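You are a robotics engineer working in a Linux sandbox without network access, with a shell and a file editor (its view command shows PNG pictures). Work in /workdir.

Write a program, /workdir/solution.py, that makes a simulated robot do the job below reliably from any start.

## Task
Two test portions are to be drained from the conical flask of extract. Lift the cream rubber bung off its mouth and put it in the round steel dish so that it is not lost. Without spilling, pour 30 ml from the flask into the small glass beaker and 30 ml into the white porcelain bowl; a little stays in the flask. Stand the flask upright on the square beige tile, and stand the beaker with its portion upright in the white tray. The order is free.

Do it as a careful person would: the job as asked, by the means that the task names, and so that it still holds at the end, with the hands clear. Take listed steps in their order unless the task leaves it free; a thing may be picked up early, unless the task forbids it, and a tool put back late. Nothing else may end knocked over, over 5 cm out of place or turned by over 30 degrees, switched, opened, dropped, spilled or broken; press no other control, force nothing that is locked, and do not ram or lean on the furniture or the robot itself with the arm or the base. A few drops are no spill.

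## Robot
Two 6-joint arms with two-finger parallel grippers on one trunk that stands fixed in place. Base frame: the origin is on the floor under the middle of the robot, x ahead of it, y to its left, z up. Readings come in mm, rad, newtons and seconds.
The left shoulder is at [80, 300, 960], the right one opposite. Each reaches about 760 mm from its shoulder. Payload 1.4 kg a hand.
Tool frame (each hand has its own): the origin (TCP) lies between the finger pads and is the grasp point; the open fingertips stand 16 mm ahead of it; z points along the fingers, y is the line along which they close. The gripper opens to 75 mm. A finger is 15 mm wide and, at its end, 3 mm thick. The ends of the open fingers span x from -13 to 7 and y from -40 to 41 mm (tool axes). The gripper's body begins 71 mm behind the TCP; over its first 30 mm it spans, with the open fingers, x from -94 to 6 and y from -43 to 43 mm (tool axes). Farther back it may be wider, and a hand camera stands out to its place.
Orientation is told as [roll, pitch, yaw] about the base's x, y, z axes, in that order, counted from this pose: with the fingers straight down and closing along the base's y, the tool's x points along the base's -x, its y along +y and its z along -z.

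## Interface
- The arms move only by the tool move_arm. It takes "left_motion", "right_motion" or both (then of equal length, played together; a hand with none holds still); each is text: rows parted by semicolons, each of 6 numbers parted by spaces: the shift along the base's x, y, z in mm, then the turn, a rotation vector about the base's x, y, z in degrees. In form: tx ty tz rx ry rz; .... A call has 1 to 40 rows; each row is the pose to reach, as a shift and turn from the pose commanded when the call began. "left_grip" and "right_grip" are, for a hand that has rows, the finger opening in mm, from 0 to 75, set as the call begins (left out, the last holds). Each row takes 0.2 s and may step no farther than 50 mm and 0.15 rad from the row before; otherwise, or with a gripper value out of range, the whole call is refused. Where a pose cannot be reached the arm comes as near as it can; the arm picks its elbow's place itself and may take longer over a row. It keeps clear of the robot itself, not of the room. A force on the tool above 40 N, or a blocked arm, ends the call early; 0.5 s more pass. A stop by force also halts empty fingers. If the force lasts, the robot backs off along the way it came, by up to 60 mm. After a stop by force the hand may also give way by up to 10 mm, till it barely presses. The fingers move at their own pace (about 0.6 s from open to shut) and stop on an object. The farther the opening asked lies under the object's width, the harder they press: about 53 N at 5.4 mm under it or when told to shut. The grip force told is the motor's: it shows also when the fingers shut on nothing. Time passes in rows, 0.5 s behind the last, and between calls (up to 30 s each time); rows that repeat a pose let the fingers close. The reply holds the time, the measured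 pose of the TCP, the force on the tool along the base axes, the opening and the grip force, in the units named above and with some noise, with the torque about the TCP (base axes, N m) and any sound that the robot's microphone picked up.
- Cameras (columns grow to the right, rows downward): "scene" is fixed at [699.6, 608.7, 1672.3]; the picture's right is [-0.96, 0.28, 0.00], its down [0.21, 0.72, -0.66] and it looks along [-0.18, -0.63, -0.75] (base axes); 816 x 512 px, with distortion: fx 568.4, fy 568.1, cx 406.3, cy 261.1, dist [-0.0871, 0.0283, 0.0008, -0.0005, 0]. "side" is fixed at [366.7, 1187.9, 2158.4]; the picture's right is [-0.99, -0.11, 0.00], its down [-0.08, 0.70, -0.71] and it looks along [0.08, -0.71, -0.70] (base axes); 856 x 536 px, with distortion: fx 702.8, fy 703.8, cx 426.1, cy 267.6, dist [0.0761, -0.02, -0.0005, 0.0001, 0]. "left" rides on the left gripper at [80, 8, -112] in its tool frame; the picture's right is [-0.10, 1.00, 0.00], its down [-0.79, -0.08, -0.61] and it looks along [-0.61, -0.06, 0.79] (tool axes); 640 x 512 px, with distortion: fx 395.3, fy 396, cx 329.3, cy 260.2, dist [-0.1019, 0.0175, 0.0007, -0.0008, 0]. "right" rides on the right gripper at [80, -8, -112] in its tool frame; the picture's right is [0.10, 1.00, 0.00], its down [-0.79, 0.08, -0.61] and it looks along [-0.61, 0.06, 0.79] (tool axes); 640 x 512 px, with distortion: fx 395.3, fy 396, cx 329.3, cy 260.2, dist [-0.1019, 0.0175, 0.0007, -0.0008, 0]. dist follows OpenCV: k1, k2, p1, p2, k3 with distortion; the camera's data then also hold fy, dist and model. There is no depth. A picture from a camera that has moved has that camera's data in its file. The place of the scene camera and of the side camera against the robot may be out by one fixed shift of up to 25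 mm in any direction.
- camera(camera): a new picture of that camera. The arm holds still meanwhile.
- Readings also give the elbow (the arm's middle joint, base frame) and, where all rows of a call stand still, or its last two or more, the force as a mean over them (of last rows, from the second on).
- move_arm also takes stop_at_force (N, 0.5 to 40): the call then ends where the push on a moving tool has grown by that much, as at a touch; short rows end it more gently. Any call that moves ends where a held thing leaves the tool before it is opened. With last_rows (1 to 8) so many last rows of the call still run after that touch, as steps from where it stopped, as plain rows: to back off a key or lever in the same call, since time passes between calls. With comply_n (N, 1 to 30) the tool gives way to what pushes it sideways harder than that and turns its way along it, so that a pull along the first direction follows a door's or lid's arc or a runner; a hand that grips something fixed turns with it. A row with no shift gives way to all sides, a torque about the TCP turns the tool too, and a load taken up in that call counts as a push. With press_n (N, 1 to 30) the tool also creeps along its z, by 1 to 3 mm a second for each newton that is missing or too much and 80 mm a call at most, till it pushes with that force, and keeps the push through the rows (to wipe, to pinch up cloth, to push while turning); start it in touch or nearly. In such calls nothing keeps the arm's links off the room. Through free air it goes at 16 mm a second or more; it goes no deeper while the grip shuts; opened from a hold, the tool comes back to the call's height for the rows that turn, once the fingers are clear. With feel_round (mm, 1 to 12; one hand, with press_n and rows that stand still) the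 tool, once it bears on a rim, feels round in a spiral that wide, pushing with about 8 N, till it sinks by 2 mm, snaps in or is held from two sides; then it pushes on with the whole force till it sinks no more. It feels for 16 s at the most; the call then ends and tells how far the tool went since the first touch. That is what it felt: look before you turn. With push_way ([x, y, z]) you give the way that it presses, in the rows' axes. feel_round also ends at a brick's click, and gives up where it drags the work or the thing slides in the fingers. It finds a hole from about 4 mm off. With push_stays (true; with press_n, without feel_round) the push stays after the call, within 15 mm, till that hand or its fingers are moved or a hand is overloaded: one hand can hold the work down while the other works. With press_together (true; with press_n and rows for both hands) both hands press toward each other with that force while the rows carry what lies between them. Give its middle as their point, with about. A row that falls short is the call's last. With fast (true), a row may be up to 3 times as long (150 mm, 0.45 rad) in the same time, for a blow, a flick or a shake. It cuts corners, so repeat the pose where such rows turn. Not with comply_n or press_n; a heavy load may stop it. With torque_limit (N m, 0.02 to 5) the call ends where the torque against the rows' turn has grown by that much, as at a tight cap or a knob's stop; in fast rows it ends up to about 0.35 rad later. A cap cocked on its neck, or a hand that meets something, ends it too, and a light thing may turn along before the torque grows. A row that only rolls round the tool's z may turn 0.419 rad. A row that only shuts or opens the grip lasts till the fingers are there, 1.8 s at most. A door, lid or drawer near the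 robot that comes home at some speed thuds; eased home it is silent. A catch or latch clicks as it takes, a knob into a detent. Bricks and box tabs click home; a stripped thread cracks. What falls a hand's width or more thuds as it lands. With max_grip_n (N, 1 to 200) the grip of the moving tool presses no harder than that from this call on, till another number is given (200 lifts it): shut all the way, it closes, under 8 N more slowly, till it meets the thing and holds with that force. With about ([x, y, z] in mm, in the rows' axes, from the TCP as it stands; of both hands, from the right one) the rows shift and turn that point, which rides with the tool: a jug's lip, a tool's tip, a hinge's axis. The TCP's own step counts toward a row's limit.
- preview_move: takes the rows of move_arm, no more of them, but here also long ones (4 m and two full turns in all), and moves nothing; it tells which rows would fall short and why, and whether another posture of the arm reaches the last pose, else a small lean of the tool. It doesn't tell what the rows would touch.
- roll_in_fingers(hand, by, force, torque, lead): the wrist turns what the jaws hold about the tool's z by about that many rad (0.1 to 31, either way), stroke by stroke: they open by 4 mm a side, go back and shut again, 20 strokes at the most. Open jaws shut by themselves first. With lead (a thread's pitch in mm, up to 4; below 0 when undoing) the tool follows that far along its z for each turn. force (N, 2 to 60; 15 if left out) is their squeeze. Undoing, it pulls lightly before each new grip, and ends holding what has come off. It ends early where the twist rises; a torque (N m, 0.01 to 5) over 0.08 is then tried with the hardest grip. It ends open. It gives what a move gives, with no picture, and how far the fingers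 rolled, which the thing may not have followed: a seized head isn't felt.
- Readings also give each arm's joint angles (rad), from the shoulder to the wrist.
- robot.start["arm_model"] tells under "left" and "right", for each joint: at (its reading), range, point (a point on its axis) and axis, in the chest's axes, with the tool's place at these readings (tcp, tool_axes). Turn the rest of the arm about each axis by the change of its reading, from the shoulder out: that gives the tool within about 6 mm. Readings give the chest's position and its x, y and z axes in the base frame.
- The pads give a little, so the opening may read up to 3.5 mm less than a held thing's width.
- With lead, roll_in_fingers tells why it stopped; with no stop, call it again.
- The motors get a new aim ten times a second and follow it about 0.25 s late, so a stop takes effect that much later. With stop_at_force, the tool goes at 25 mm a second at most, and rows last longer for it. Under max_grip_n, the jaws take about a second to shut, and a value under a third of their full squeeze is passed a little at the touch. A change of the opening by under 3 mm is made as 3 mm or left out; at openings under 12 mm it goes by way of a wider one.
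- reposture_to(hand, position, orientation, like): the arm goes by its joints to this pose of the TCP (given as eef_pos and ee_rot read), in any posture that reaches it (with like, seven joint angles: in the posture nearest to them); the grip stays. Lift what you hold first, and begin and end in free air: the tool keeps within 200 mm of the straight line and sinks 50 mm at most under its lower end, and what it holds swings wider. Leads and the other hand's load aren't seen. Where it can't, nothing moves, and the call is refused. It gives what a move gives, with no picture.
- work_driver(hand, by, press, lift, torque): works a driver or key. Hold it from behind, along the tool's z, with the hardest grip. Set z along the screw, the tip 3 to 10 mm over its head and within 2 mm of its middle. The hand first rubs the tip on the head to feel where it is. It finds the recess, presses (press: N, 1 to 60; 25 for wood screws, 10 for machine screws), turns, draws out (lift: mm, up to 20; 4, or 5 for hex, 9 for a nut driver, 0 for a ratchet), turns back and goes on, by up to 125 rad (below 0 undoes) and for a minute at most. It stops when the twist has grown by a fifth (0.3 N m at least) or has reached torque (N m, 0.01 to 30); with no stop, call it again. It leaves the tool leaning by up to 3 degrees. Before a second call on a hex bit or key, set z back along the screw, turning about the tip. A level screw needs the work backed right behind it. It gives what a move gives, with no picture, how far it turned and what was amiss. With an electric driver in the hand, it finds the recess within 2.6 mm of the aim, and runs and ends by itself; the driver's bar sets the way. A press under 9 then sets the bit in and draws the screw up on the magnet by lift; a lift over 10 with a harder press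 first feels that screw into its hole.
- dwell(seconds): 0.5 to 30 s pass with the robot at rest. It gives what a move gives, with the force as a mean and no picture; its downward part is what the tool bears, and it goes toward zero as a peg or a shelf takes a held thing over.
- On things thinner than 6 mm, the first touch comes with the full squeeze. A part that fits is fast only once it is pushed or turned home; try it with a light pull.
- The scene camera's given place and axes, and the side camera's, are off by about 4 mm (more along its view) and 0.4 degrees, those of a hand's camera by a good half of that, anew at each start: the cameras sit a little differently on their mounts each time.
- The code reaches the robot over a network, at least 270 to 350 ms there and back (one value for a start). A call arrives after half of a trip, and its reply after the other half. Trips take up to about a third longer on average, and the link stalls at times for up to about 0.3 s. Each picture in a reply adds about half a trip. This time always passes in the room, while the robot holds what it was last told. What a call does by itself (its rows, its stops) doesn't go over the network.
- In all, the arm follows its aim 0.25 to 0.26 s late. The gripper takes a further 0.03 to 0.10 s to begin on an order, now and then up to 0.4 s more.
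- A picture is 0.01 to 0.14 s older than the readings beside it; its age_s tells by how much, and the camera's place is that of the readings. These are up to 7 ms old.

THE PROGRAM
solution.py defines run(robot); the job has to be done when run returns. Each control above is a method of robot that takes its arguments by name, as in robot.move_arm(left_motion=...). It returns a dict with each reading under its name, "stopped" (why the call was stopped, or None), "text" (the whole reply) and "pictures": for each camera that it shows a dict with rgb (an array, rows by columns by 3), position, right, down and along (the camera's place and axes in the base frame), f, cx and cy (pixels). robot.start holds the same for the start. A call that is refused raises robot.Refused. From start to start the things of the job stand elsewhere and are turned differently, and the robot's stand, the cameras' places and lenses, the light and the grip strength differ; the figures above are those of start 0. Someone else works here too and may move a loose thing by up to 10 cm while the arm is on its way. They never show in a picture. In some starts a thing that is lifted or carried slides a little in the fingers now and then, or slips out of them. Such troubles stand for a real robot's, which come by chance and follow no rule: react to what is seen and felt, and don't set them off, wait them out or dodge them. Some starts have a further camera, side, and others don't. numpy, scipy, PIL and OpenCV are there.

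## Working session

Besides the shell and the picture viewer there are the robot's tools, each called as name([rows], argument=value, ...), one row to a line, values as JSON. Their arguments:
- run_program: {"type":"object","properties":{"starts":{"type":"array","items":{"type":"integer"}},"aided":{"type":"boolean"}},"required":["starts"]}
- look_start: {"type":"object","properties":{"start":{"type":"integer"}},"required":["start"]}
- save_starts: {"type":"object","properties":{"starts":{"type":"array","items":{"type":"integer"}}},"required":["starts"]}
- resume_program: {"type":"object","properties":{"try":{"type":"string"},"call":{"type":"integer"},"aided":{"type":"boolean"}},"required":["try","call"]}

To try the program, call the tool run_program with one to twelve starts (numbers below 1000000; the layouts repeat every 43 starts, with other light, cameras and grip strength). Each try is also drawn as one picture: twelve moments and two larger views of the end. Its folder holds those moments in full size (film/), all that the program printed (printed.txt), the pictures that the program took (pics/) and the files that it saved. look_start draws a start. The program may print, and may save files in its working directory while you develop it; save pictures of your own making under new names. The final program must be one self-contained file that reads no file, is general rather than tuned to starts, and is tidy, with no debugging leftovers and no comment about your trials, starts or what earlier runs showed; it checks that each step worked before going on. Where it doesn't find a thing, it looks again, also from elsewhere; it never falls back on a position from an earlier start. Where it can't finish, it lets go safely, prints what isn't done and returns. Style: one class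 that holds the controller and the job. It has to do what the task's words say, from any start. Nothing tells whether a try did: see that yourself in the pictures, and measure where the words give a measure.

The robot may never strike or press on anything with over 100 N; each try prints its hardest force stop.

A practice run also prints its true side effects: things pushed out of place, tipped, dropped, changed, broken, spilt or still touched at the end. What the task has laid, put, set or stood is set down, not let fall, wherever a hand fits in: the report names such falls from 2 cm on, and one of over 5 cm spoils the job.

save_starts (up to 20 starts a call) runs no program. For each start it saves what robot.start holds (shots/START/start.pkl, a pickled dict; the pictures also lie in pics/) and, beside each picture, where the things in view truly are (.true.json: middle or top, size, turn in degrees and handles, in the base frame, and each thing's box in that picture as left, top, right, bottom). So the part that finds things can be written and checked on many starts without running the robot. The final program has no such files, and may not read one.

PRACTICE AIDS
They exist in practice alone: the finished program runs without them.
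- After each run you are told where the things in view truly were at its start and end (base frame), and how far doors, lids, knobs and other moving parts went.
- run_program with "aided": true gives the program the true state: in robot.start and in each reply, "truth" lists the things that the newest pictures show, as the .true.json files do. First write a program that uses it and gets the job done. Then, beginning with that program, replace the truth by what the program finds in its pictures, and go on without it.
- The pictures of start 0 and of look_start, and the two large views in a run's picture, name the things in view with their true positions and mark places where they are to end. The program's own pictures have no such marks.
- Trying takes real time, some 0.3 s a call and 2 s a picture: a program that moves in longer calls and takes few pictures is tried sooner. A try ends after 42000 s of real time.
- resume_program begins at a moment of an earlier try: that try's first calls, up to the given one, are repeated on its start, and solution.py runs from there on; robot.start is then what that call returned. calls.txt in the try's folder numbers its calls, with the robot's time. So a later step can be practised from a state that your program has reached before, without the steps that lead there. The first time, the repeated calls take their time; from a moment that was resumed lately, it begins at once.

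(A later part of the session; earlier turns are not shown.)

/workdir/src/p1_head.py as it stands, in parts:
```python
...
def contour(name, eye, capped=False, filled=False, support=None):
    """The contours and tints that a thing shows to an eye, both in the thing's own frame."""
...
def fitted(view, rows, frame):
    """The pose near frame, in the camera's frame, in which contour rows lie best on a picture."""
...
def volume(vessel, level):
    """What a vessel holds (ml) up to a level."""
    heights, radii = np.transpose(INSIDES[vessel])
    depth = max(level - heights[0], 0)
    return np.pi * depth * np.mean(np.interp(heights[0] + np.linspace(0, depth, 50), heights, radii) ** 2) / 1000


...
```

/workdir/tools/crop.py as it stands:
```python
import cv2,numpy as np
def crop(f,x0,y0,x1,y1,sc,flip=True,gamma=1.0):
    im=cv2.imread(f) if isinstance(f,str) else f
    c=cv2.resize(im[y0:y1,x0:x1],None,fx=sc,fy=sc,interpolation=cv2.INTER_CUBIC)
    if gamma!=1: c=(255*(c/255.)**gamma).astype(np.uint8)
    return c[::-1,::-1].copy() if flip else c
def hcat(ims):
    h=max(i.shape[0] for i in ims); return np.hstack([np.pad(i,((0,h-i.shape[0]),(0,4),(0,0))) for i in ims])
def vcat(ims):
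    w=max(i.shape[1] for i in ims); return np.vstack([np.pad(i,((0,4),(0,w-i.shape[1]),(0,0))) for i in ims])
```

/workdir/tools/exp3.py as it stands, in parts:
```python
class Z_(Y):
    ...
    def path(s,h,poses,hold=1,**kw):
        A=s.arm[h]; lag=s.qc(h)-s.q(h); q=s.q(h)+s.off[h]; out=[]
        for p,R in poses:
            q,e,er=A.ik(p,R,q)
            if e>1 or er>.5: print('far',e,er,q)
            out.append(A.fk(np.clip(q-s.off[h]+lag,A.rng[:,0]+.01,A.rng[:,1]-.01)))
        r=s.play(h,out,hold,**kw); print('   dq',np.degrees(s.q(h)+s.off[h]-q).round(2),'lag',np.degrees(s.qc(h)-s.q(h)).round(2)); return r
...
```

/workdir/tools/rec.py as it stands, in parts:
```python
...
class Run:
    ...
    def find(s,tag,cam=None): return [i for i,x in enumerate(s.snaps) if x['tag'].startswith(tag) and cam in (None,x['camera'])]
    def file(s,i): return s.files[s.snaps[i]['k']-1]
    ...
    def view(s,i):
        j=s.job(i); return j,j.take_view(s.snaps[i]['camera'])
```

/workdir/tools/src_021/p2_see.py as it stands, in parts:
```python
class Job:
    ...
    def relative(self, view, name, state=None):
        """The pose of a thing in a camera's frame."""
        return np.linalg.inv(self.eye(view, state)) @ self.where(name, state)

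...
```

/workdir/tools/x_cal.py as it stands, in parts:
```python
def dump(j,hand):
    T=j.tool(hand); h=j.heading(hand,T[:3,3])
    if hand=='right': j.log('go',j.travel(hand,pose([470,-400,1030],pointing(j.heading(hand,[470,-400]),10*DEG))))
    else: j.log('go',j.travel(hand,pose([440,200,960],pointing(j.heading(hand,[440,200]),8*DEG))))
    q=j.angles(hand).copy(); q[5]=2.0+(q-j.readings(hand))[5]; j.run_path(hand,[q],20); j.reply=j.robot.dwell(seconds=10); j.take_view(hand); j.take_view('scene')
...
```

```bash
cd /workdir; cat tools/x_cal.py; cat tools/sum.sh; bash tools/sum.sh 027 | head -120
```

```text
def dump(j,hand):
    T=j.tool(hand); h=j.heading(hand,T[:3,3])
    if hand=='right': j.log('go',j.travel(hand,pose([470,-400,1030],pointing(j.heading(hand,[470,-400]),10*DEG))))
    else: j.log('go',j.travel(hand,pose([440,200,960],pointing(j.heading(hand,[440,200]),8*DEG))))
    q=j.angles(hand).copy(); q[5]=2.0+(q-j.readings(hand))[5]; j.run_path(hand,[q],20); j.reply=j.robot.dwell(seconds=10); j.take_view(hand); j.take_view('scene')
def dump_bowl(j):
    for hand in HANDS:
        for dip in (72,64):
            for turn in (0,-20,20,-40,40):
                for s in (1,-1):
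                    def goal(): return pose(j.spot('bowl'),UP*(j.heading(hand,j.spot('bowl'))+turn*DEG))@pose([0,s*38.5,28],[-s*24*DEG,0,0])@pose(turn=pointing(0,dip*DEG))
                    if not j.clear_path(hand,[goal(),backed(goal(),70)],8,['bowl','bench']): continue
                    j.inspect(hand,'bowl'); j.grip(hand,26)
                    if not j.travel(hand,backed(goal(),70)): continue
                    j.look(hand); j.straight(hand,backed(goal(),30)); j.look(hand); j.straight(hand,goal()); j.settle(hand,goal()); j.grip(hand,0,40)
                    T=shifted(j.tool(hand),UP*130); j.straight(hand,T,speed=4); j.take_view(hand)
                    p=[430,200 if hand=='left' else -330,930]; F=pose(p,UP*j.heading(hand,p)); G=pose(turn=[-s*24*DEG,0,0])@pose(turn=pointing(0,dip*DEG))
                    j.log('carry',j.straight(hand,F@G,speed=6)); j.take_view(hand)
                    for a in (30,50,65,75,85,92): j.log('tip',a,j.straight(hand,F@pose([a*.5,0,a*2.0],[0,-a*DEG,0])@G,speed=10))
                    j.reply=j.robot.dwell(seconds=10); j.take_view(hand); j.take_view('scene'); return True
def script(j):
    n=layout(j.robot); j.log('layout',n); kind=KIND.get(n,'R')
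    def measure(v):
        if j.tilt()>1 and j.portions[v]>12 and v=='bowl': return np.median([j.gauge(v) for _ in range(8)][-3:])
        return Job.measure(j,v)
    j.measure=measure
    j.survey(); j.unstop()
    if kind=='R':
        def drain():
            if all(j.pour(v) for v in list(j.due)): dump(j,'right'); raise StopIteration
        j.drain=drain
        try: j.share_out()
        except StopIteration: pass
    else:
        j.share_out(); j.withdraw('right')
        if kind=='W': kind+=str(dump_bowl(j))
        else:
            try: j.pick('left','beaker')
            except InterruptedError: pass
            dump(j,'left')
    print(kind,{k:round(float(x),1) for k,x in j.portions.items()})
KIND={0:'W',3:'W',10:'W',20:'W',34:'W',18:'B',9:'B',14:'B'}
cd /workdir
for d in runs/$1_*; do echo "== ${d#runs/} $(head -1 $d/log.txt | awk '{print $5,$6}') real $(tail -1 $d/log.txt | awk '{print $1}')"
grep -E 'GAUGE|TROUBLE|SHORT|locate|look_again|CORRUPT|shift_thing|Traceback|set_down|(reach_for|stand|lower|pour) .*False' $d/log.txt | awk '$5=="GAUGE" {split($7,a,"/"); if (a[1]<20) {if (n++%3==1) printf "%s@%s lip %s est %s REST %s; ", $6, t, l, e, $8} else {t=$7; e=$10; l=$14","$15","$16}; next} {printf "%s %s %s %s %s %s; ",$4,$5,$6,$7,$8,$9} END {print ""}'; done
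== 027_start0 layout 0 real 5631
beaker@94.7/94 lip -12,0,12 est 23.1 REST 29.7; bowl@104.3/103 lip -16,0,2 est 10.7 REST 38.2; 
== 027_start10 layout 10 real 5574
p20 look_again flask -> None ; beaker@93.7/94 lip -12,0,7 est 27.8 REST 29.7; bowl@100.1/100 lip -17,4,5 est 24.4 REST 34.7; 
== 027_start14 layout 14 real 6491
p44 TROUBLE the flask slipped out; p50 locate right flask -> .; p62 TROUBLE the flask slipped out; p68 locate right flask -> .; beaker@94.6/94 lip -11,0,18 est 25.0 REST 29.7; bowl@100.7/100 lip -16,0,11 est 28.8 REST 33.3; 
== 027_start20 layout 20 real 5929
beaker@94.1/94 lip -11,-1,13 est 27.3 REST 28.8; bowl@101.2/100 lip -17,0,7 est 17.7 REST 29.5; 
== 027_start22 layout 22 real 4807
beaker@93.7/94 lip -12,-1,12 est 26.4 REST 29.7; bowl@100.4/101 lip -17,1,13 est 20.1 REST 31.2; 
== 027_start28217 layout 9 real 6284
beaker@95.0/95 lip -12,1,10 est 28.8 REST 29.2; bowl@101.8/102 lip -17,1,11 est 29.2 REST 32.9; 
== 027_start29 layout 29 real 5111
beaker@95.2/94 lip -10,-2,10 est 26.9 REST 30.6; bowl@101.7/101 lip -17,-1,7 est 24.4 REST 32.7; 
== 027_start29086 layout 18 real 6369
beaker@95.4/95 lip -10,-3,18 est 27.3 REST 30.2; bowl@102.0/101 lip -18,-1,6 est 21.9 REST 31.0; 
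== 027_start3 layout 3 real 6763
beaker@95.2/95 lip -11,-2,19 est 27.3 REST 30.2; bowl@103.2/102 lip -16,0,3 est 21.8 REST 32.6; 
== 027_start34 layout 34 real 6420
beaker@94.7/94 lip -11,-3,12 est 22.6 REST 29.7; bowl@100.3/101 lip -17,1,4 est 26.6 REST 33.7; 
== 027_start37 layout 37 real 4931
beaker@95.4/95 lip -11,0,4 est 20.7 REST 29.7; bowl@102.5/102 lip -18,-1,12 est 16.5 REST 35.7; 
== 027_start42 layout None real 5591
beaker@94.7/94 lip -10,-6,10 est 25.5 REST 29.2; p91 SHORT None ['right hand out; bowl@91.1/91 lip -19,0,5 est 0.0 REST 0.0; p136 SHORT None ['right hand out; p136 SHORT None ['right hand out; p136 SHORT None ['right hand out; 
```

```bash
cd /workdir; for s in 0 42 37; do echo == $s; grep -E 'GAUGE' runs/027_start$s/log.txt | cut -c1-170; done
```

```text
== 0
 621  158.1 #96 p61    GAUGE beaker 91.0/90 0.0 est 0.0 snap 60 lip -13 0 13
 655  158.1 #97 p62    GAUGE beaker 91.0/90 0.0 est 0.0 snap 61 lip -13 0 13
 691  158.1 #98 p63    GAUGE beaker 91.0/90 0.0 est 0.0 snap 62 lip -13 0 13
1058  164.9 #101 p64    GAUGE beaker 92.6/92 18.9 est 0.0 snap 63 lip -12 0 11
1090  164.9 #102 p65    GAUGE beaker 92.6/92 19.3 est 0.0 snap 64 lip -12 0 11
1126  164.9 #103 p66    GAUGE beaker 92.6/92 18.9 est 0.0 snap 65 lip -12 0 11
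1497  171.8 #106 p67    GAUGE beaker 94.2/94 22.6 est 18.9 snap 66 lip -12 0 11
1531  171.8 #107 p68    GAUGE beaker 94.2/94 23.1 est 18.9 snap 67 lip -12 0 11
1565  171.8 #108 p69    GAUGE beaker 94.2/94 24.0 est 18.9 snap 68 lip -12 0 11
1848  178.6 #111 p70    GAUGE beaker 94.7/94 29.7 est 23.1 snap 69 lip -12 0 12
1876  178.6 #112 p71    GAUGE beaker 94.7/94 30.6 est 23.1 snap 70 lip -12 0 12
1903  178.6 #113 p72    GAUGE beaker 94.7/94 30.6 est 23.1 snap 71 lip -12 0 12
2040  195.5 #117 p73    GAUGE beaker 9.6/10 29.7 est 30.6 snap 72 
2043  195.5 #118 p74    GAUGE beaker 9.6/10 29.7 est 30.6 snap 73 
2046  195.5 #119 p75    GAUGE beaker 9.6/10 29.7 est 30.6 snap 74 
2454  240.1 #143 p92    GAUGE bowl 96.0/95 0.0 est 0.0 snap 91 lip -18 1 2
2485  240.1 #144 p93    GAUGE bowl 96.0/95 0.0 est 0.0 snap 92 lip -18 1 2
2514  240.1 #145 p94    GAUGE bowl 96.0/95 0.0 est 0.0 snap 93 lip -18 1 2
2885  247.0 #148 p95    GAUGE bowl 97.2/96 0.0 est 2.0 snap 94 lip -18 0 3
2922  247.0 #149 p96    GAUGE bowl 97.2/96 0.0 est 2.0 snap 95 lip -18 0 3
2969  247.0 #150 p97    GAUGE bowl 97.2/96 0.0 est 2.0 snap 96 lip -18 0 3
3343  254.0 #153 p98    GAUGE bowl 99.1/98 0.0 est 2.0 snap 97 lip -18 0 3
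3381  254.0 #154 p99    GAUGE bowl 99.1/98 0.0 est 2.0 snap 98 lip -18 0 3
3415  254.0 #155 p100    GAUGE bowl 99.1/98 0.0 est 2.0 snap 99 lip -18 0 3
3768  261.0 #158 p101    GAUGE bowl 100.3/99 5.6 est 2.0 snap 100 lip -18 0 3
3804  261.0 #159 p102    GAUGE bowl 100.3/99 0.0 est 2.0 snap 101 lip -18 0 3
3837  261.0 #160 p103    GAUGE bowl 100.3/99 13.6 est 2.0 snap 102 lip -18 0 3
4181  267.9 #163 p104    GAUGE bowl 102.2/101 22.6 est 7.6 snap 103 lip -17 0 4
4213  267.9 #164 p105    GAUGE bowl 102.2/101 12.4 est 7.6 snap 104 lip -17 0 4
4248  267.9 #165 p106    GAUGE bowl 102.2/101 26.2 est 7.6 snap 105 lip -17 0 4
4375  271.0 #167 p107    GAUGE bowl 102.5/101 23.4 est 24.6 snap 106 lip -16 -1 4
4408  271.0 #168 p108    GAUGE bowl 102.5/101 0.0 est 24.6 snap 107 lip -16 -1 4
4440  271.0 #169 p109    GAUGE bowl 102.5/101 17.5 est 24.6 snap 108 lip -16 -1 4
4473  271.0 #170 p110    GAUGE bowl 102.5/101 14.8 est 24.6 snap 109 lip -16 -1 4
4503  271.0 #171 p111    GAUGE bowl 102.5/101 0.0 est 24.6 snap 110 lip -16 -1 4
4534  271.0 #172 p112    GAUGE bowl 102.5/101 8.7 est 24.6 snap 111 lip -16 -1 4
4564  271.0 #173 p113    GAUGE bowl 102.5/101 30.0 est 24.6 snap 112 lip -16 -1 4
4595  271.0 #174 p114    GAUGE bowl 102.5/101 0.0 est 24.6 snap 113 lip -16 -1 4
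4756  280.6 #177 p115    GAUGE bowl 104.3/103 43.6 est 10.7 snap 114 lip -16 0 2
4767  280.6 #178 p116    GAUGE bowl 104.3/103 44.2 est 10.7 snap 115 lip -16 0 2
4778  280.6 #179 p117    GAUGE bowl 104.3/103 44.5 est 10.7 snap 116 lip -16 0 2
4824  295.3 #183 p118    GAUGE bowl 0.3/2 38.4 est 46.2 snap 117 
4827  295.3 #184 p119    GAUGE bowl 0.3/2 38.2 est 46.2 snap 118 
4831  295.3 #185 p120    GAUGE bowl 0.3/2 38.3 est 46.2 snap 119 
== 42
 619  160.2 #96 p61    GAUGE beaker 90.9/90 0.0 est 0.0 snap 60 lip -11 -3 9
 654  160.2 #97 p62    GAUGE beaker 90.9/90 0.0 est 0.0 snap 61 lip -11 -3 9
 691  160.2 #98 p63    GAUGE beaker 90.9/90 0.0 est 0.0 snap 62 lip -11 -3 9
1071  167.3 #101 p64    GAUGE beaker 92.3/92 15.1 est 0.0 snap 63 lip -11 -5 9
1107  167.3 #102 p65    GAUGE beaker 92.3/91 18.9 est 0.0 snap 64 lip -11 -5 9
1141  167.3 #103 p66    GAUGE beaker 92.3/91 16.5 est 0.0 snap 65 lip -11 -5 9
1528  174.5 #106 p67    GAUGE beaker 94.0/93 25.5 est 16.5 snap 66 lip -11 -4 10
1564  174.5 #107 p68    GAUGE beaker 94.0/93 23.1 est 16.5 snap 67 lip -11 -4 10
1597  174.5 #108 p69    GAUGE beaker 94.0/93 25.9 est 16.5 snap 68 lip -11 -4 10
1883  181.8 #111 p70    GAUGE beaker 94.7/94 28.8 est 25.5 snap 69 lip -10 -6 10
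1911  181.8 #112 p71    GAUGE beaker 94.7/94 29.2 est 25.5 snap 70 lip -10 -6 10
1939  181.8 #113 p72    GAUGE beaker 94.7/94 29.2 est 25.5 snap 71 lip -10 -6 10
2062  196.1 #117 p73    GAUGE beaker 0.2/1 29.2 est 29.2 snap 72 
2065  196.1 #118 p74    GAUGE beaker 0.2/1 29.2 est 29.2 snap 73 
2068  196.1 #119 p75    GAUGE beaker 0.2/1 29.2 est 29.2 snap 74 
2411  239.2 #143 p92    GAUGE bowl 91.1/91 0.0 est 0.0 snap 91 lip -19 0 5
2435  239.2 #144 p93    GAUGE bowl 91.1/91 0.0 est 0.0 snap 92 lip -19 0 5
2458  239.2 #145 p94    GAUGE bowl 91.1/91 0.0 est 0.0 snap 93 lip -19 0 5
2579  253.5 #149 p95    GAUGE bowl 0.7/1 0.0 est 2.0 snap 94 
2583  253.5 #150 p96    GAUGE bowl 0.7/1 0.0 est 2.0 snap 95 
2586  253.5 #151 p97    GAUGE bowl 0.7/1 0.0 est 2.0 snap 96 
2988  279.8 #167 p109    GAUGE bowl 92.9/94 0.0 est 0.0 snap 108 lip -20 0 2
3023  279.8 #168 p110    GAUGE bowl 92.9/94 0.0 est 0.0 snap 109 lip -20 0 2
3056  279.8 #169 p111    GAUGE bowl 92.9/94 0.0 est 0.0 snap 110 lip -20 0 2
3378  286.9 #172 p112    GAUGE bowl 94.2/95 0.0 est 2.0 snap 111 lip -21 0 0
3408  286.9 #173 p113    GAUGE bowl 94.2/95 0.0 est 2.0 snap 112 lip -21 0 0
3445  286.9 #174 p114    GAUGE bowl 94.2/95 0.0 est 2.0 snap 113 lip -21 0 0
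3789  294.0 #177 p115    GAUGE bowl 96.0/97 2.2 est 2.0 snap 114 lip -20 0 0
3824  294.0 #178 p116    GAUGE bowl 96.0/97 2.2 est 2.0 snap 115 lip -20 0 0
3860  294.0 #179 p117    GAUGE bowl 96.0/97 3.2 est 2.0 snap 116 lip -20 0 0
4206  301.2 #182 p118    GAUGE bowl 97.4/98 11.1 est 4.2 snap 117 lip -20 -1 1
4243  301.2 #183 p119    GAUGE bowl 97.4/98 12.2 est 4.2 snap 118 lip -20 -1 1
4276  301.2 #184 p120    GAUGE bowl 97.4/98 11.5 est 4.2 snap 119 lip -20 -1 1
4401  304.4 #186 p121    GAUGE bowl 98.8/100 16.6 est 13.5 snap 120 lip -20 -1 0
4440  304.4 #187 p122    GAUGE bowl 98.8/100 19.4 est 13.5 snap 121 lip -20 -1 0
4475  304.4 #188 p123    GAUGE bowl 98.8/100 20.3 est 13.5 snap 122 lip -20 -1 0
4516  304.4 #189 p124    GAUGE bowl 98.8/100 22.8 est 13.5 snap 123 lip -20 -1 0
4553  304.4 #190 p125    GAUGE bowl 98.8/100 25.7 est 13.5 snap 124 lip -20 -1 0
4585  304.4 #191 p126    GAUGE bowl 98.8/100 21.1 est 13.5 snap 125 lip -20 -1 0
4624  304.4 #192 p127    GAUGE bowl 98.8/100 24.3 est 13.5 snap 126 lip -20 -1 0
4663  304.4 #193 p128    GAUGE bowl 98.8/100 24.4 est 13.5 snap 127 lip -20 -1 0
4781  310.6 #195 p129    GAUGE bowl 99.1/100 28.2 est 26.3 snap 128 lip -20 0 0
4815  310.6 #196 p130    GAUGE bowl 99.1/100 26.8 est 26.3 snap 129 lip -20 0 0
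4843  310.6 #197 p131    GAUGE bowl 99.1/100 28.3 est 26.3 snap 130 lip -20 0 0
4879  310.6 #198 p132    GAUGE bowl 99.1/100 27.7 est 26.3 snap 131 lip -20 0 0
4911  310.6 #199 p133    GAUGE bowl 99.1/100 28.1 est 26.3 snap 132 lip -20 0 0
4939  310.6 #200 p134    GAUGE bowl 99.1/100 28.4 est 26.3 snap 133 lip -20 0 0
4961  310.6 #201 p135    GAUGE bowl 99.1/100 31.7 est 26.3 snap 134 lip -20 0 0
4977  310.6 #202 p136    GAUGE bowl 99.1/100 31.7 est 26.3 snap 135 lip -20 0 0
5075  318.8 #206 p137    GAUGE bowl 98.8/100 37.9 est 33.7 snap 136 lip -20 -1 0
5089  318.8 #207 p138    GAUGE bowl 98.8/100 38.1 est 33.7 snap 137 lip -20 -1 0
5102  318.8 #208 p139    GAUGE bowl 98.8/100 38.2 est 33.7 snap 138 lip -20 -1 0
5114  318.8 #209 p140    GAUGE bowl 98.8/100 38.0 est 33.7 snap 139 lip -20 -1 0
5130  318.8 #210 p141    GAUGE bowl 98.8/100 38.7 est 33.7 snap 140 lip -20 -1 0
5147  318.8 #211 p142    GAUGE bowl 98.8/100 38.6 est 33.7 snap 141 lip -20 -1 0
5161  318.8 #212 p143    GAUGE bowl 98.8/100 38.9 est 33.7 snap 142 lip -20 -1 0
5176  318.8 #213 p144    GAUGE bowl 98.8/100 39.1 est 33.7 snap 143 lip -20 -1 0
== 37
 613  153.2 #95 p61    GAUGE beaker 90.8/90 0.0 est 0.0 snap 60 lip -13 0 6
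 645  153.2 #96 p62    GAUGE beaker 90.8/90 0.0 est 0.0 snap 61 lip -13 0 6
 681  153.2 #97 p63    GAUGE beaker 90.8/90 0.0 est 0.0 snap 62 lip -13 0 6
1054  160.4 #100 p64    GAUGE beaker 92.7/92 18.4 est 0.0 snap 63 lip -11 -1 6
1085  160.4 #101 p65    GAUGE beaker 92.7/92 22.2 est 0.0 snap 64 lip -11 -1 6
1118  160.4 #102 p66    GAUGE beaker 92.7/92 17.4 est 0.0 snap 65 lip -11 -1 6
1481  167.2 #105 p67    GAUGE beaker 93.8/93 20.7 est 18.4 snap 66 lip -11 0 6
1507  167.2 #106 p68    GAUGE beaker 93.8/93 20.7 est 18.4 snap 67 lip -11 0 6
1532  167.2 #107 p69    GAUGE beaker 93.8/93 20.7 est 18.4 snap 68 lip -11 0 6
1812  173.9 #110 p70    GAUGE beaker 95.4/95 30.2 est 20.7 snap 69 lip -11 0 4
1835  173.9 #111 p71    GAUGE beaker 95.4/95 29.7 est 20.7 snap 70 lip -11 0 4
1862  173.9 #112 p72    GAUGE beaker 95.4/95 30.6 est 20.7 snap 71 lip -11 0 4
1994  188.0 #116 p73    GAUGE beaker 0.2/0 29.7 est 30.2 snap 72 
1997  188.0 #117 p74    GAUGE beaker 0.2/0 29.7 est 30.2 snap 73 
2000  188.0 #118 p75    GAUGE beaker 0.2/0 29.7 est 30.2 snap 74 
2458  232.1 #142 p92    GAUGE bowl 96.3/96 0.0 est 0.0 snap 91 lip -20 -1 7
2492  232.1 #143 p93    GAUGE bowl 96.3/96 0.0 est 0.0 snap 92 lip -20 -1 7
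2520  232.1 #144 p94    GAUGE bowl 96.3/96 0.0 est 0.0 snap 93 lip -20 -1 7
2875  239.0 #147 p95    GAUGE bowl 98.1/97 1.2 est 2.0 snap 94 lip -19 -1 8
2908  239.0 #148 p96    GAUGE bowl 98.1/97 3.4 est 2.0 snap 95 lip -19 -1 8
2940  239.0 #149 p97    GAUGE bowl 98.1/97 3.1 est 2.0 snap 96 lip -19 -1 8
3278  245.8 #152 p98    GAUGE bowl 99.6/99 4.1 est 5.1 snap 97 lip -19 -1 8
3318  245.8 #153 p99    GAUGE bowl 99.6/99 10.1 est 5.1 snap 98 lip -19 -1 8
3346  245.8 #154 p100    GAUGE bowl 99.6/99 12.4 est 5.1 snap 99 lip -19 -1 8
3469  248.9 #156 p101    GAUGE bowl 101.2/101 9.9 est 12.1 snap 100 lip -18 -1 10
3506  248.9 #157 p102    GAUGE bowl 101.2/101 10.3 est 12.1 snap 101 lip -18 -1 10
3546  248.9 #158 p103    GAUGE bowl 101.2/101 19.2 est 12.1 snap 102 lip -18 -1 10
3578  248.9 #159 p104    GAUGE bowl 101.2/101 15.9 est 12.1 snap 103 lip -18 -1 10
3610  248.9 #160 p105    GAUGE bowl 101.2/101 10.1 est 12.1 snap 104 lip -18 -1 10
3642  248.9 #161 p106    GAUGE bowl 101.2/101 14.5 est 12.1 snap 105 lip -18 -1 10
3675  248.9 #162 p107    GAUGE bowl 101.2/101 21.1 est 12.1 snap 106 lip -18 -1 10
3725  248.9 #163 p108    GAUGE bowl 101.2/101 4.2 est 12.1 snap 107 lip -18 -1 10
3848  254.7 #165 p109    GAUGE bowl 102.5/102 28.8 est 16.5 snap 108 lip -18 -1 12
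3882  254.7 #166 p110    GAUGE bowl 102.5/102 10.4 est 16.5 snap 109 lip -18 -1 12
3914  254.7 #167 p111    GAUGE bowl 102.5/102 29.1 est 16.5 snap 110 lip -18 -1 12
3950  254.7 #168 p112    GAUGE bowl 102.5/102 27.8 est 16.5 snap 111 lip -18 -1 12
3981  254.7 #169 p113    GAUGE bowl 102.5/102 3.1 est 16.5 snap 112 lip -18 -1 12
4012  254.7 #170 p114    GAUGE bowl 102.5/102 28.6 est 16.5 snap 113 lip -18 -1 12
4043  254.7 #171 p115    GAUGE bowl 102.5/102 28.9 est 16.5 snap 114 lip -18 -1 12
4075  254.7 #172 p116    GAUGE bowl 102.5/102 29.8 est 16.5 snap 115 lip -18 -1 12
4438  272.0 #176 p117    GAUGE bowl 0.2/1 35.7 est 30.9 snap 116 
4451  272.0 #177 p118    GAUGE bowl 0.2/1 35.7 est 30.9 snap 117 
4465  272.0 #178 p119    GAUGE bowl 0.2/1 35.7 est 30.9 snap 118 
```

```bash
cd /workdir; grep -n "def wall_pixels" -B3 -A75 src/p2_see.py; grep -n "INSIDES\|LEVELS\|UNSEEN\|YIELD\|FIRST_TILT\|MOST_TILT\|LAST_TILT\|SETBACK\|WATCH_ANGLES" src/p1_head.py; cat tools/g9.py; cat tools/g8.py; cat tools/rec.py
```

```text
58:INSIDES = {
63:LEVELS = np.arange(2, 31, 0.25)
66:WATCH_ANGLES = {"beaker": (38, 34, 43, 30), "bowl": (48, 54, 42, 36, 30)}
70:SETBACK = {"beaker": 12.0, "bowl": 19.0}
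76:FIRST_TILT, YIELD = 90 * DEG, 6.0 / DEG
77:LAST_TILT = {"beaker": 98.5 * DEG, "bowl": 104 * DEG}
78:MOST_TILT = {"beaker": 103 * DEG, "bowl": 108 * DEG}
80:UNSEEN = {"beaker": 0.0, "bowl": 2.0}
521:    radii = np.interp(LEVELS, *np.transpose(INSIDES[vessel]))[:, None]
522:    wall = np.stack(np.broadcast_arrays(radii * np.cos(bearings), radii * np.sin(bearings), LEVELS[:, None]), -1)
532:    profile, low = yellow[:, -8:].mean(1), LEVELS < 15
537:    return LEVELS[peak + np.argmax(profile[peak:] - plain <= 0.4 * (profile[peak] - plain))]
551:    amber = np.cumsum(yellow - np.median(yellow[-16:]), 0) / np.arange(1, len(LEVELS) + 1)[:, None]
552:    steps = np.gradient(cue, LEVELS, axis=0) * np.clip(amber / 0.08 - 0.5, 0, 1)
553:    levels, strength = LEVELS[steps.argmax(0)], steps.max(0)
567:    heights, radii = np.transpose(INSIDES[vessel])
from g0 import *
ims=[];labs=[]
for w in sys.argv[1:]:
    for d in [d for d in D if d['name']==w and d['ves']=='bowl'][-9:-2]:
        v=mkview(d); p=project(v,apply(d['frame'],UP*30)); im=v.rgb[...,::-1].copy()
        ims.append(cv2.getRectSubPix(im,(124,124),(float(p[0]),float(p[1])))[::-1,::-1].copy()); labs.append('%s %.0f'%(d['tag'][-5:],d['old']))
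montage(ims,'/workdir/view/a.png',7,1.5,labs)
import pickle
D=pickle.load(open('/workdir/view/gauge.pkl','rb')); last=None
for d in D:
    if d['name']>'016' or d['ves']!='bowl': continue
    if d['name']!=last: print('\n'+d['name'].replace('_start',' ')[1:],end=': '); last=d['name']; t0=None
    t=d['tag'].split()[1] if ' ' in d['tag'] else None
    if t and (t0 is None or abs(float(t)-t0)>.25): print('[%s]'%t,end=''); t0=float(t)
    if not t:
        if t0!=int(d['tag'])-1: print('|',end='')
        t0=int(d['tag'])
    print('%.0f'%d['old'],end=' ')
from lab import *
from mont import montage
from crop import *
class Run:
    def __init__(s,name):
        s.dir='/workdir/runs/'+name; R=pickle.load(open(s.dir+'/rec.pkl','rb')); s.snaps=R['snaps']; s.calls=R['calls']
        s.files=sorted(glob.glob(s.dir+'/pics/*.png'),key=lambda f:int(os.path.basename(f).split('_')[0]))
        s.files=[f for f in s.files if not os.path.basename(f).startswith('000_')]
    def find(s,tag,cam=None): return [i for i,x in enumerate(s.snaps) if x['tag'].startswith(tag) and cam in (None,x['camera'])]
    def file(s,i): return s.files[s.snaps[i]['k']-1]
    def job(s,i):
        import copy
        x=s.snaps[i]; j=Job.__new__(Job); j.__dict__.update(copy.deepcopy(x['job'])); j.reply=x['reply']; j.random=np.random.default_rng(0); s.at=i; j.robot=s; return j
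    def camera(s,camera):
        i=s.at
        while s.snaps[i]['camera']!=camera: i+=1
        d=dict(s.calls[s.snaps[i]['call']-1][2]['pictures'][camera]); d['rgb']=cv2.imread(s.file(i))[...,::-1]; s.at=i; return dict(pictures={camera:d})
    def view(s,i):
        j=s.job(i); return j,j.take_view(s.snaps[i]['camera'])
```

```bash
cd /workdir; grep -n "def wall_pixels" -A56 src/p1_head.py; sed -n 55,85p src/p1_head.py; cat tools/g0.py; cat tools/c3.py; cat tools/mont.py
```

```text
517:def wall_pixels(view, vessel, frame, turns):
518-    """Pixels of a vessel's inner wall: a row for each level, a column for each turn from its nearest side."""
519-    eye = np.linalg.inv(frame)[:3, 3]
520-    bearings = np.arctan2(eye[1], eye[0]) + turns
521-    radii = np.interp(LEVELS, *np.transpose(INSIDES[vessel]))[:, None]
522-    wall = np.stack(np.broadcast_arrays(radii * np.cos(bearings), radii * np.sin(bearings), LEVELS[:, None]), -1)
523-    return project(view, apply(frame, wall))
524-
525-
526-def beaker_level(view, frame):
527-    """The height up to which the beaker's near wall is amber; zero where it is not.
528-
529-    The white scale on the glass hides some of that, so at each height the yellowest part counts.
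530-    """
531-    yellow = np.sort(sample(view.yellowness, wall_pixels(view, "beaker", frame, np.linspace(-40, 40, 21) * DEG)))
532-    profile, low = yellow[:, -8:].mean(1), LEVELS < 15
533-    peak = profile[low].argmax()
534-    plain = profile[peak:].min()
535-    if np.median(yellow[low], 1).max() < plain + 0.08:
536-        return 0.0
537-    return LEVELS[peak + np.argmax(profile[peak:] - plain <= 0.4 * (profile[peak] - plain))]
538-
539-
540-def bowl_level(view, frame):
541-    """The height up to which the bowl's far wall lacks blue; zero where it does not.
542-
543-    A plane through that edge evens out the waves.
544-    """
545-    turns = np.linspace(75, 285, 43) * DEG
546-    pixels = wall_pixels(view, "bowl", frame, turns)
547-    yellow = sample(view.yellowness, pixels)
548-    blue = sample(view.brightness, pixels) - yellow
549-    cue = np.clip(blue - np.median(blue[-32:], 0), -0.5, 0)
550-    cue = cv2.GaussianBlur(cue, (0, 0), 0.8, sigmaY=4, borderType=cv2.BORDER_REPLICATE)
551-    amber = np.cumsum(yellow - np.median(yellow[-16:]), 0) / np.arange(1, len(LEVELS) + 1)[:, None]
552-    steps = np.gradient(cue, LEVELS, axis=0) * np.clip(amber / 0.08 - 0.5, 0, 1)
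553-    levels, strength = LEVELS[steps.argmax(0)], steps.max(0)
554-    good = strength > 0.02
555-    if good.mean() < 0.4:
556-        return 0.0
557-    levels, terms = levels[good], np.c_[np.ones(len(turns)), np.cos(turns), np.sin(turns)][good]
558-    plane = np.array([np.median(levels), 0, 0])
559-    for _ in range(5):
560-        weighted = terms.T / (1 + ((levels - terms @ plane) / 1.5) ** 2) ** 2
561-        plane = np.linalg.solve(weighted @ terms + np.diag([1e-6, 4, 1]), weighted @ levels)
562-    return plane[0]
563-
564-
565-def volume(vessel, level):
566-    """What a vessel holds (ml) up to a level."""
567-    heights, radii = np.transpose(INSIDES[vessel])
568-    depth = max(level - heights[0], 0)
569-    return np.pi * depth * np.mean(np.interp(heights[0] + np.linspace(0, depth, 50), heights, radii) ** 2) / 1000
570-
571-
572-def drift(points, twists):
573-    """Points after small motions (shift, rotation vector) of their frame; one set per motion."""

# The portion (ml), and the inside of the two vessels as (height, radius).
PORTION = 30.0
INSIDES = {
    "beaker": [(3, 24.5), (32, 24.5)],
    "bowl": [(4.2, 22.7), (5, 24.1), (9, 27.6), (13, 30.2), (18, 33), (25, 36.3), (32, 39.3)],
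}
# The heights at which a level is looked for.
LEVELS = np.arange(2, 31, 0.25)
# How steeply a camera looks down on a vessel to read its level, and how far the flask is tipped
# to the side of the fingers, the best first (degrees).
WATCH_ANGLES = {"beaker": (38, 34, 43, 30), "bowl": (48, 54, 42, 36, 30)}
POUR_SIDES = (40, 50, 60, 70, -45, -57, -68)
# How far before a vessel's middle the flask's lip is held, as the stream leaves it in an arc, and how
# far flask and hand keep off the rim.
SETBACK = {"beaker": 12.0, "bowl": 19.0}
RIM_GAP = 4.0
# Tilts that the flask passes on its way to a pour.
WAY_TILTS = np.array([0, 15, 27, 42, 60, 78, 89]) * DEG
# The tilt at which the flask begins to run, and the ml that each further radian frees; for each
# pour, the tilt that it is planned up to and the greatest that it may take.
FIRST_TILT, YIELD = 90 * DEG, 6.0 / DEG
LAST_TILT = {"beaker": 98.5 * DEG, "bowl": 104 * DEG}
MOST_TILT = {"beaker": 103 * DEG, "bowl": 108 * DEG}
# How much more a vessel turns out to hold than it shows under the tipped flask (ml).
UNSEEN = {"beaker": 0.0, "bowl": 2.0}

# Kinds of contour: bright inside and dark outside, a thin bright line, an edge of either sense;
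# then the tints that the inside and the surroundings of a thing may have.
STEP, LINE, EDGE, WHITE, BEIGE, AMBER, YELLOW, STEEL, DARK, PALE = range(10)

from lab import *
from mont import montage
D=pickle.load(open('/workdir/view/gauge.pkl','rb'))
def mkview(d):
    rgb=np.ascontiguousarray(cv2.imread(d['file'])[...,::-1]); grey=cv2.cvtColor(rgb,cv2.COLOR_RGB2GRAY).astype(np.float32)
    v=SimpleNamespace(rgb=rgb,grey=cv2.GaussianBlur(grey,(0,0),.7),shade=np.log(grey+15),focal=d['focal'],centre=d['centre'],distortion=d['distortion'],clear=np.ones_like(grey),cast=d['cast'])
    r,g,b=cv2.split(np.log(cv2.GaussianBlur(rgb.astype(np.float32),(0,0),1)+15)); v.yellowness=(r+g)/2-b-d['cast']; v.brightness=g-np.percentile(g,97); return v
def wallpx(v,f,turns,h,r=24):
    eye=np.linalg.inv(f)[:3,3]; b=np.arctan2(eye[1],eye[0])+turns
    return project(v,apply(f,np.stack(np.broadcast_arrays(r*np.cos(b),r*np.sin(b),h[:,None]),-1)))
def patch(d,v,marks):
    px=wallpx(v,d['frame'],np.linspace(-55,55,150)*DEG,np.arange(33,0,-.2))
    im=cv2.remap(v.rgb[...,::-1].copy(),px.astype(np.float32),None,cv2.INTER_CUBIC); im=(255*(im/255.)**.65).astype(np.uint8)
    for k,(ml,c) in enumerate(marks):
        y=int((33-(3+ml/1.8096))/.2); cv2.line(im,(8*k,y),(8*k+10,y),c,1); cv2.line(im,(139-8*k,y),(149-8*k,y),c,1)
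    return im
from cl import *
from rec import Run
D=[]
def add(name,j,v,ves,rest,tag):
    fr=j.relative(v,ves); f=fitted(v,contour(ves,np.linalg.inv(fr)[:3,3],filled=True),fr)
    D.append(dict(name=name,ves=ves,rest=rest,tag=tag,file=v.file,frame=f,prior=fr,cast=j.cast['left'],focal=v.focal,centre=v.centre,distortion=v.distortion,old=volume(ves,liquid_level(v,ves,f))))
for d in sorted(glob.glob('/workdir/runs/0[12]*')):
    name=os.path.basename(d)
    if name[:3]<'012' or not os.path.exists(d+'/rec.pkl'): continue
    try: R=Run(name)
    except Exception: continue
    for i in R.find('gauge','left'):
        try:
            j,v=R.view(i); v.file=R.file(i); t=R.snaps[i]['tag'].split(); add(name,j,v,t[1],float(t[2])<20,'%d %s'%(i,t[2]))
        except Exception as e: print(name,i,repr(e)); break
for n in (40,41,42,43503,29086,37760,80133,17827,45618,28217,25651,69404):
    R=Clean('021',n); j=R.job()
    for r in R.rests:
        ks=[k for k in range(r-60,r) if k in R.file]; ks=ks[max(i for i,k in enumerate(ks) if R.cam(k)!='left')+1:]
        v=R.view(j,r+1); j.portions['beaker']=30; j.fuse([v],['tray','tile','bowl','dish'])
        if j.presence([v],'beaker')[0]<.3: j.unsure.add('flask'); print(n,'refind',j.find([v],'beaker',WORK_AREA,.3))
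        j.fuse([v],['beaker'])
        ves=min(('beaker','bowl'),key=lambda x:np.linalg.norm(project(v,apply(j.relative(v,x),UP*17))-[340,125]))
        for k in ks+[r+1,r+2,r+3]:
            v=R.view(j,k); v.file=R.file[k]; add('021_start%d'%n,j,v,ves,k>r,str(k))
pickle.dump(D,open('/workdir/view/gauge.pkl','wb')); print(len(D),sum(d['rest'] and d['ves']=='beaker' for d in D))
import sys,cv2,numpy as np
def montage(files,out,cols=2,scale=1.0,labels=None):
    ims=[cv2.imread(f) if isinstance(f,str) else f for f in files]
    ims=[cv2.resize(i,None,fx=scale,fy=scale,interpolation=cv2.INTER_AREA if scale<1 else cv2.INTER_CUBIC) for i in ims]
    h=max(i.shape[0] for i in ims); w=max(i.shape[1] for i in ims)
    rows=(len(ims)+cols-1)//cols
    M=np.zeros((rows*h,cols*w,3),np.uint8)
    for k,i in enumerate(ims):
        i=i.copy()
        lab=labels[k] if labels else (files[k][-32:] if isinstance(files[k],str) else str(k))
        cv2.putText(i,lab,(3,12),0,0.42,(0,255,255),1)
        M[k//cols*h:k//cols*h+i.shape[0],k%cols*w:k%cols*w+i.shape[1]]=i
    cv2.imwrite(out,M)
if __name__=='__main__':
    montage(sys.argv[4:],sys.argv[1],int(sys.argv[2]),float(sys.argv[3]))
```

```bash
cd /workdir; for s in 3 10 14 20 22 28217 29 29086 34 42; do echo; echo -n "== $s: "; grep -E 'GAUGE bowl' runs/027_start$s/log.txt | awk '{split($7,a,"/"); if ($7!=l) printf "[%s]", a[1]; l=$7; printf "%.0f ", $8}'; done
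```

```text
== 3: [96.2]0 0 0 [97.6]0 15 0 [99.2]2 2 2 [100.7]15 18 15 [102.2]19 21 22 22 21 20 20 24 [103.2]28 26 26 27 28 29 29 30 [0.3]33 33 32 
== 10: [94.5]0 0 0 [96.0]2 1 2 [97.7]10 12 13 [99.5]22 20 20 21 20 23 22 22 [100.1]27 24 24 30 29 28 31 29 [0.3]35 35 35 
== 14: [95.1]0 0 0 [96.7]2 2 2 [98.3]9 13 12 [100.0]22 14 19 18 19 20 18 21 [100.7]18 22 27 25 25 27 26 27 27 26 28 28 28 28 30 28 [0.1]33 33 33 
== 20: [94.9]0 0 0 [96.4]0 0 0 [98.3]4 3 4 [99.7]14 16 17 [101.2]20 18 20 21 20 20 28 29 [0.2]30 30 30 
== 22: [94.6]0 0 0 [96.2]0 0 3 [97.6]7 6 6 [99.2]18 16 18 [100.4]34 34 35 34 35 34 34 31 [0.1]31 31 31 
== 28217: [96.0]0 0 6 [97.3]2 2 2 [99.1]8 7 8 [100.8]23 21 22 [101.3]22 25 26 25 27 26 27 27 [101.8]29 28 32 32 37 37 32 32 [0.1]33 33 33 
== 29: [95.9]0 0 0 [97.6]6 2 2 [99.1]8 6 11 [100.9]22 22 24 [101.7]26 25 27 27 28 28 28 27 [0.4]33 33 33 
== 29086: [96.6]0 8 3 [97.8]1 1 1 [99.3]10 10 10 [101.0]9 [101.0]14 11 16 19 16 20 22 [102.0]23 24 23 24 30 30 30 29 [0.2]31 31 31 
== 34: [96.0]2 2 2 [97.2]6 6 6 [99.0]17 20 22 [99.7]25 24 22 25 25 25 25 26 [100.3]27 27 27 27 28 29 33 32 [0.3]34 34 34 
== 42: [91.1]0 0 0 [0.7]0 0 0 [92.9]0 0 0 [94.2]0 0 0 [96.0]2 2 3 [97.4]11 12 12 [98.8]17 19 20 23 26 21 24 24 [99.1]28 27 28 28 28 28 32 32 [98.8]38 38 38 38 39 39 39 39 
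```

```bash
cd /workdir; export OMP_NUM_THREADS=1 OPENBLAS_NUM_THREADS=1; cat tools/lab.py | head -30; cat > tools/h1.py <<'E'
from rec import *
D=[]
for d in sorted(glob.glob('/workdir/runs/%s_*'%sys.argv[1])):
    name=os.path.basename(d); R=Run(name)
    for i in R.find('gauge','left'):
        j,v=R.view(i); t=R.snaps[i]['tag'].split(); ves=t[1]
        fr=j.relative(v,ves); f=fitted(v,contour(ves,np.linalg.inv(fr)[:3,3],filled=True),fr)
        D.append(dict(name=name,ves=ves,rest=float(t[2])<20,tag='%d %s'%(i,t[2]),file=R.file(i),frame=f,prior=fr,cast=j.cast['left'],focal=v.focal,centre=v.centre,distortion=v.distortion,old=volume(ves,(beaker_level if ves=='beaker' else bowl_level)(v,f))))
pickle.dump(D,open('/workdir/view/gauge%s.pkl'%sys.argv[1],'wb')); print(len(D))
E
cd tools; python h1.py 027; cd ..; sed -n '/p91 /,$p' runs/027_start42/log.txt | grep -v GAUGE | cut -c1-330
```

```text
import sys,os,json,pickle,time,numpy as np,cv2,glob
sys.path.insert(0,'/workdir/tools')
src=''.join(open(f).read() for f in sorted(glob.glob('/workdir/src/p*.py'))); exec(compile(src,'sol','exec'))
NAMES={'dish':'steel weighing dish','flask':'conical flask','beaker':'small beaker','bowl':'evaporating dish','tile':'cooling tile','tray':'enamel tray'}
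def truth(n):
    T={}
    for c in ('left','right','side','scene'):
        f=f'/workdir/shots/{n}/pics/000_{c}.true.json'
        if os.path.exists(f):
            for t in json.load(open(f))['things']: T[t['name']]=t
    return {k:np.array([*T[v]['centre'][:2],np.radians(T[v]['yaw'])]) for k,v in NAMES.items() if v in T}
class Rob:
    def __init__(s,n): s.start=pickle.load(open(f'/workdir/shots/{n}/start.pkl','rb'))
    def camera(s,camera): return dict(pictures={camera:s.start['pictures'][camera]})
def known(n,rob=None):
    j=Job(rob or Rob(n)); X=truth(n)
    for a in X: j.put(a,X[a],X[a][2],.5); j.unsure.discard(a)
    return j,X
545
2177  229.7 #140 p91    look lr  try[0,-3,1] tie[-2,-1,0] bol[0,-2,0] dih[-2,-1,0] flk[-2,-1,1] tilt 81.5/82 ber[0,-2,1] | try 0.77 tie 0.85 bol 0.75 dih 0.66 flk 0.60 ber 0.42 slip 0.2
2245  235.4 #141 p91     SHORT None ['right hand out of reach, approached as far as the arm can']
2245  235.4 #141 p91    tip -> False 
2555  244.4 #146 p94    tip -> True 
2568  249.5 #147 p94    tip -> True 
2597  253.5 #154 p100    look r  try[0,-3,1] tie[-1,-1,0] bol[0,-2,0] dih[-2,-1,0] flk[-1,-3,1] tilt 0.7/1 ber[0,-2,1] | try 0.88 tie 0.74 bol 0.00 dih 0.69 flk 0.36 ber 0.51 slip 0.2
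2613  263.1 #155 p100    tip -> True 
2626  263.1 #159 p104    look lr  try[0,-3,1] tie[-2,-1,0] bol[0,-2,0] dih[-2,-1,0] flk[-2,-1,1] tilt 61.7/64 ber[-1,-2,1] | try 0.78 tie 0.86 bol 0.69 dih 0.68 flk 0.59 ber 0.37 slip 0.4
2639  269.8 #160 p104    tip -> True 
2652  269.8 #164 p108    look lr  try[-1,-3,1] tie[-2,-1,0] bol[0,-2,0] dih[-3,-1,1] flk[-3,-1,1] tilt 79.8/81 ber[-1,-2,1] | try 0.82 tie 0.89 bol 0.73 dih 0.65 flk 0.52 ber 0.41 slip 0.3
2759  275.9 #165 p108    tip -> True 
5009  316.6 #203 p136     SHORT None ['right hand out of reach, approached as far as the arm can']
5009  316.6 #203 p136    tip -> False 
5034  317.6 #204 p136     SHORT None ['right hand out of reach, approached as far as the arm can']
5034  317.6 #204 p136    tip -> False 
5061  318.8 #205 p136    SHORT None ['right hand out of reach, approached as far as the arm can']
5257  328.1 #214 p144    travel left -> True [328, 285, 1024] dip 52 w 75.0 err [1.5, -0.2, -0.4] 0.3
5257  328.1 #214 p144   pour bowl -> True 
5439  341.5 #216 p144   travel right -> True [469, -400, 1030] dip 9 w 36.7 err [0.9, 0.0, 0.4] 0.9
5439  341.5 #216 p144   go True
5591  360.3 #220 p146  end
```

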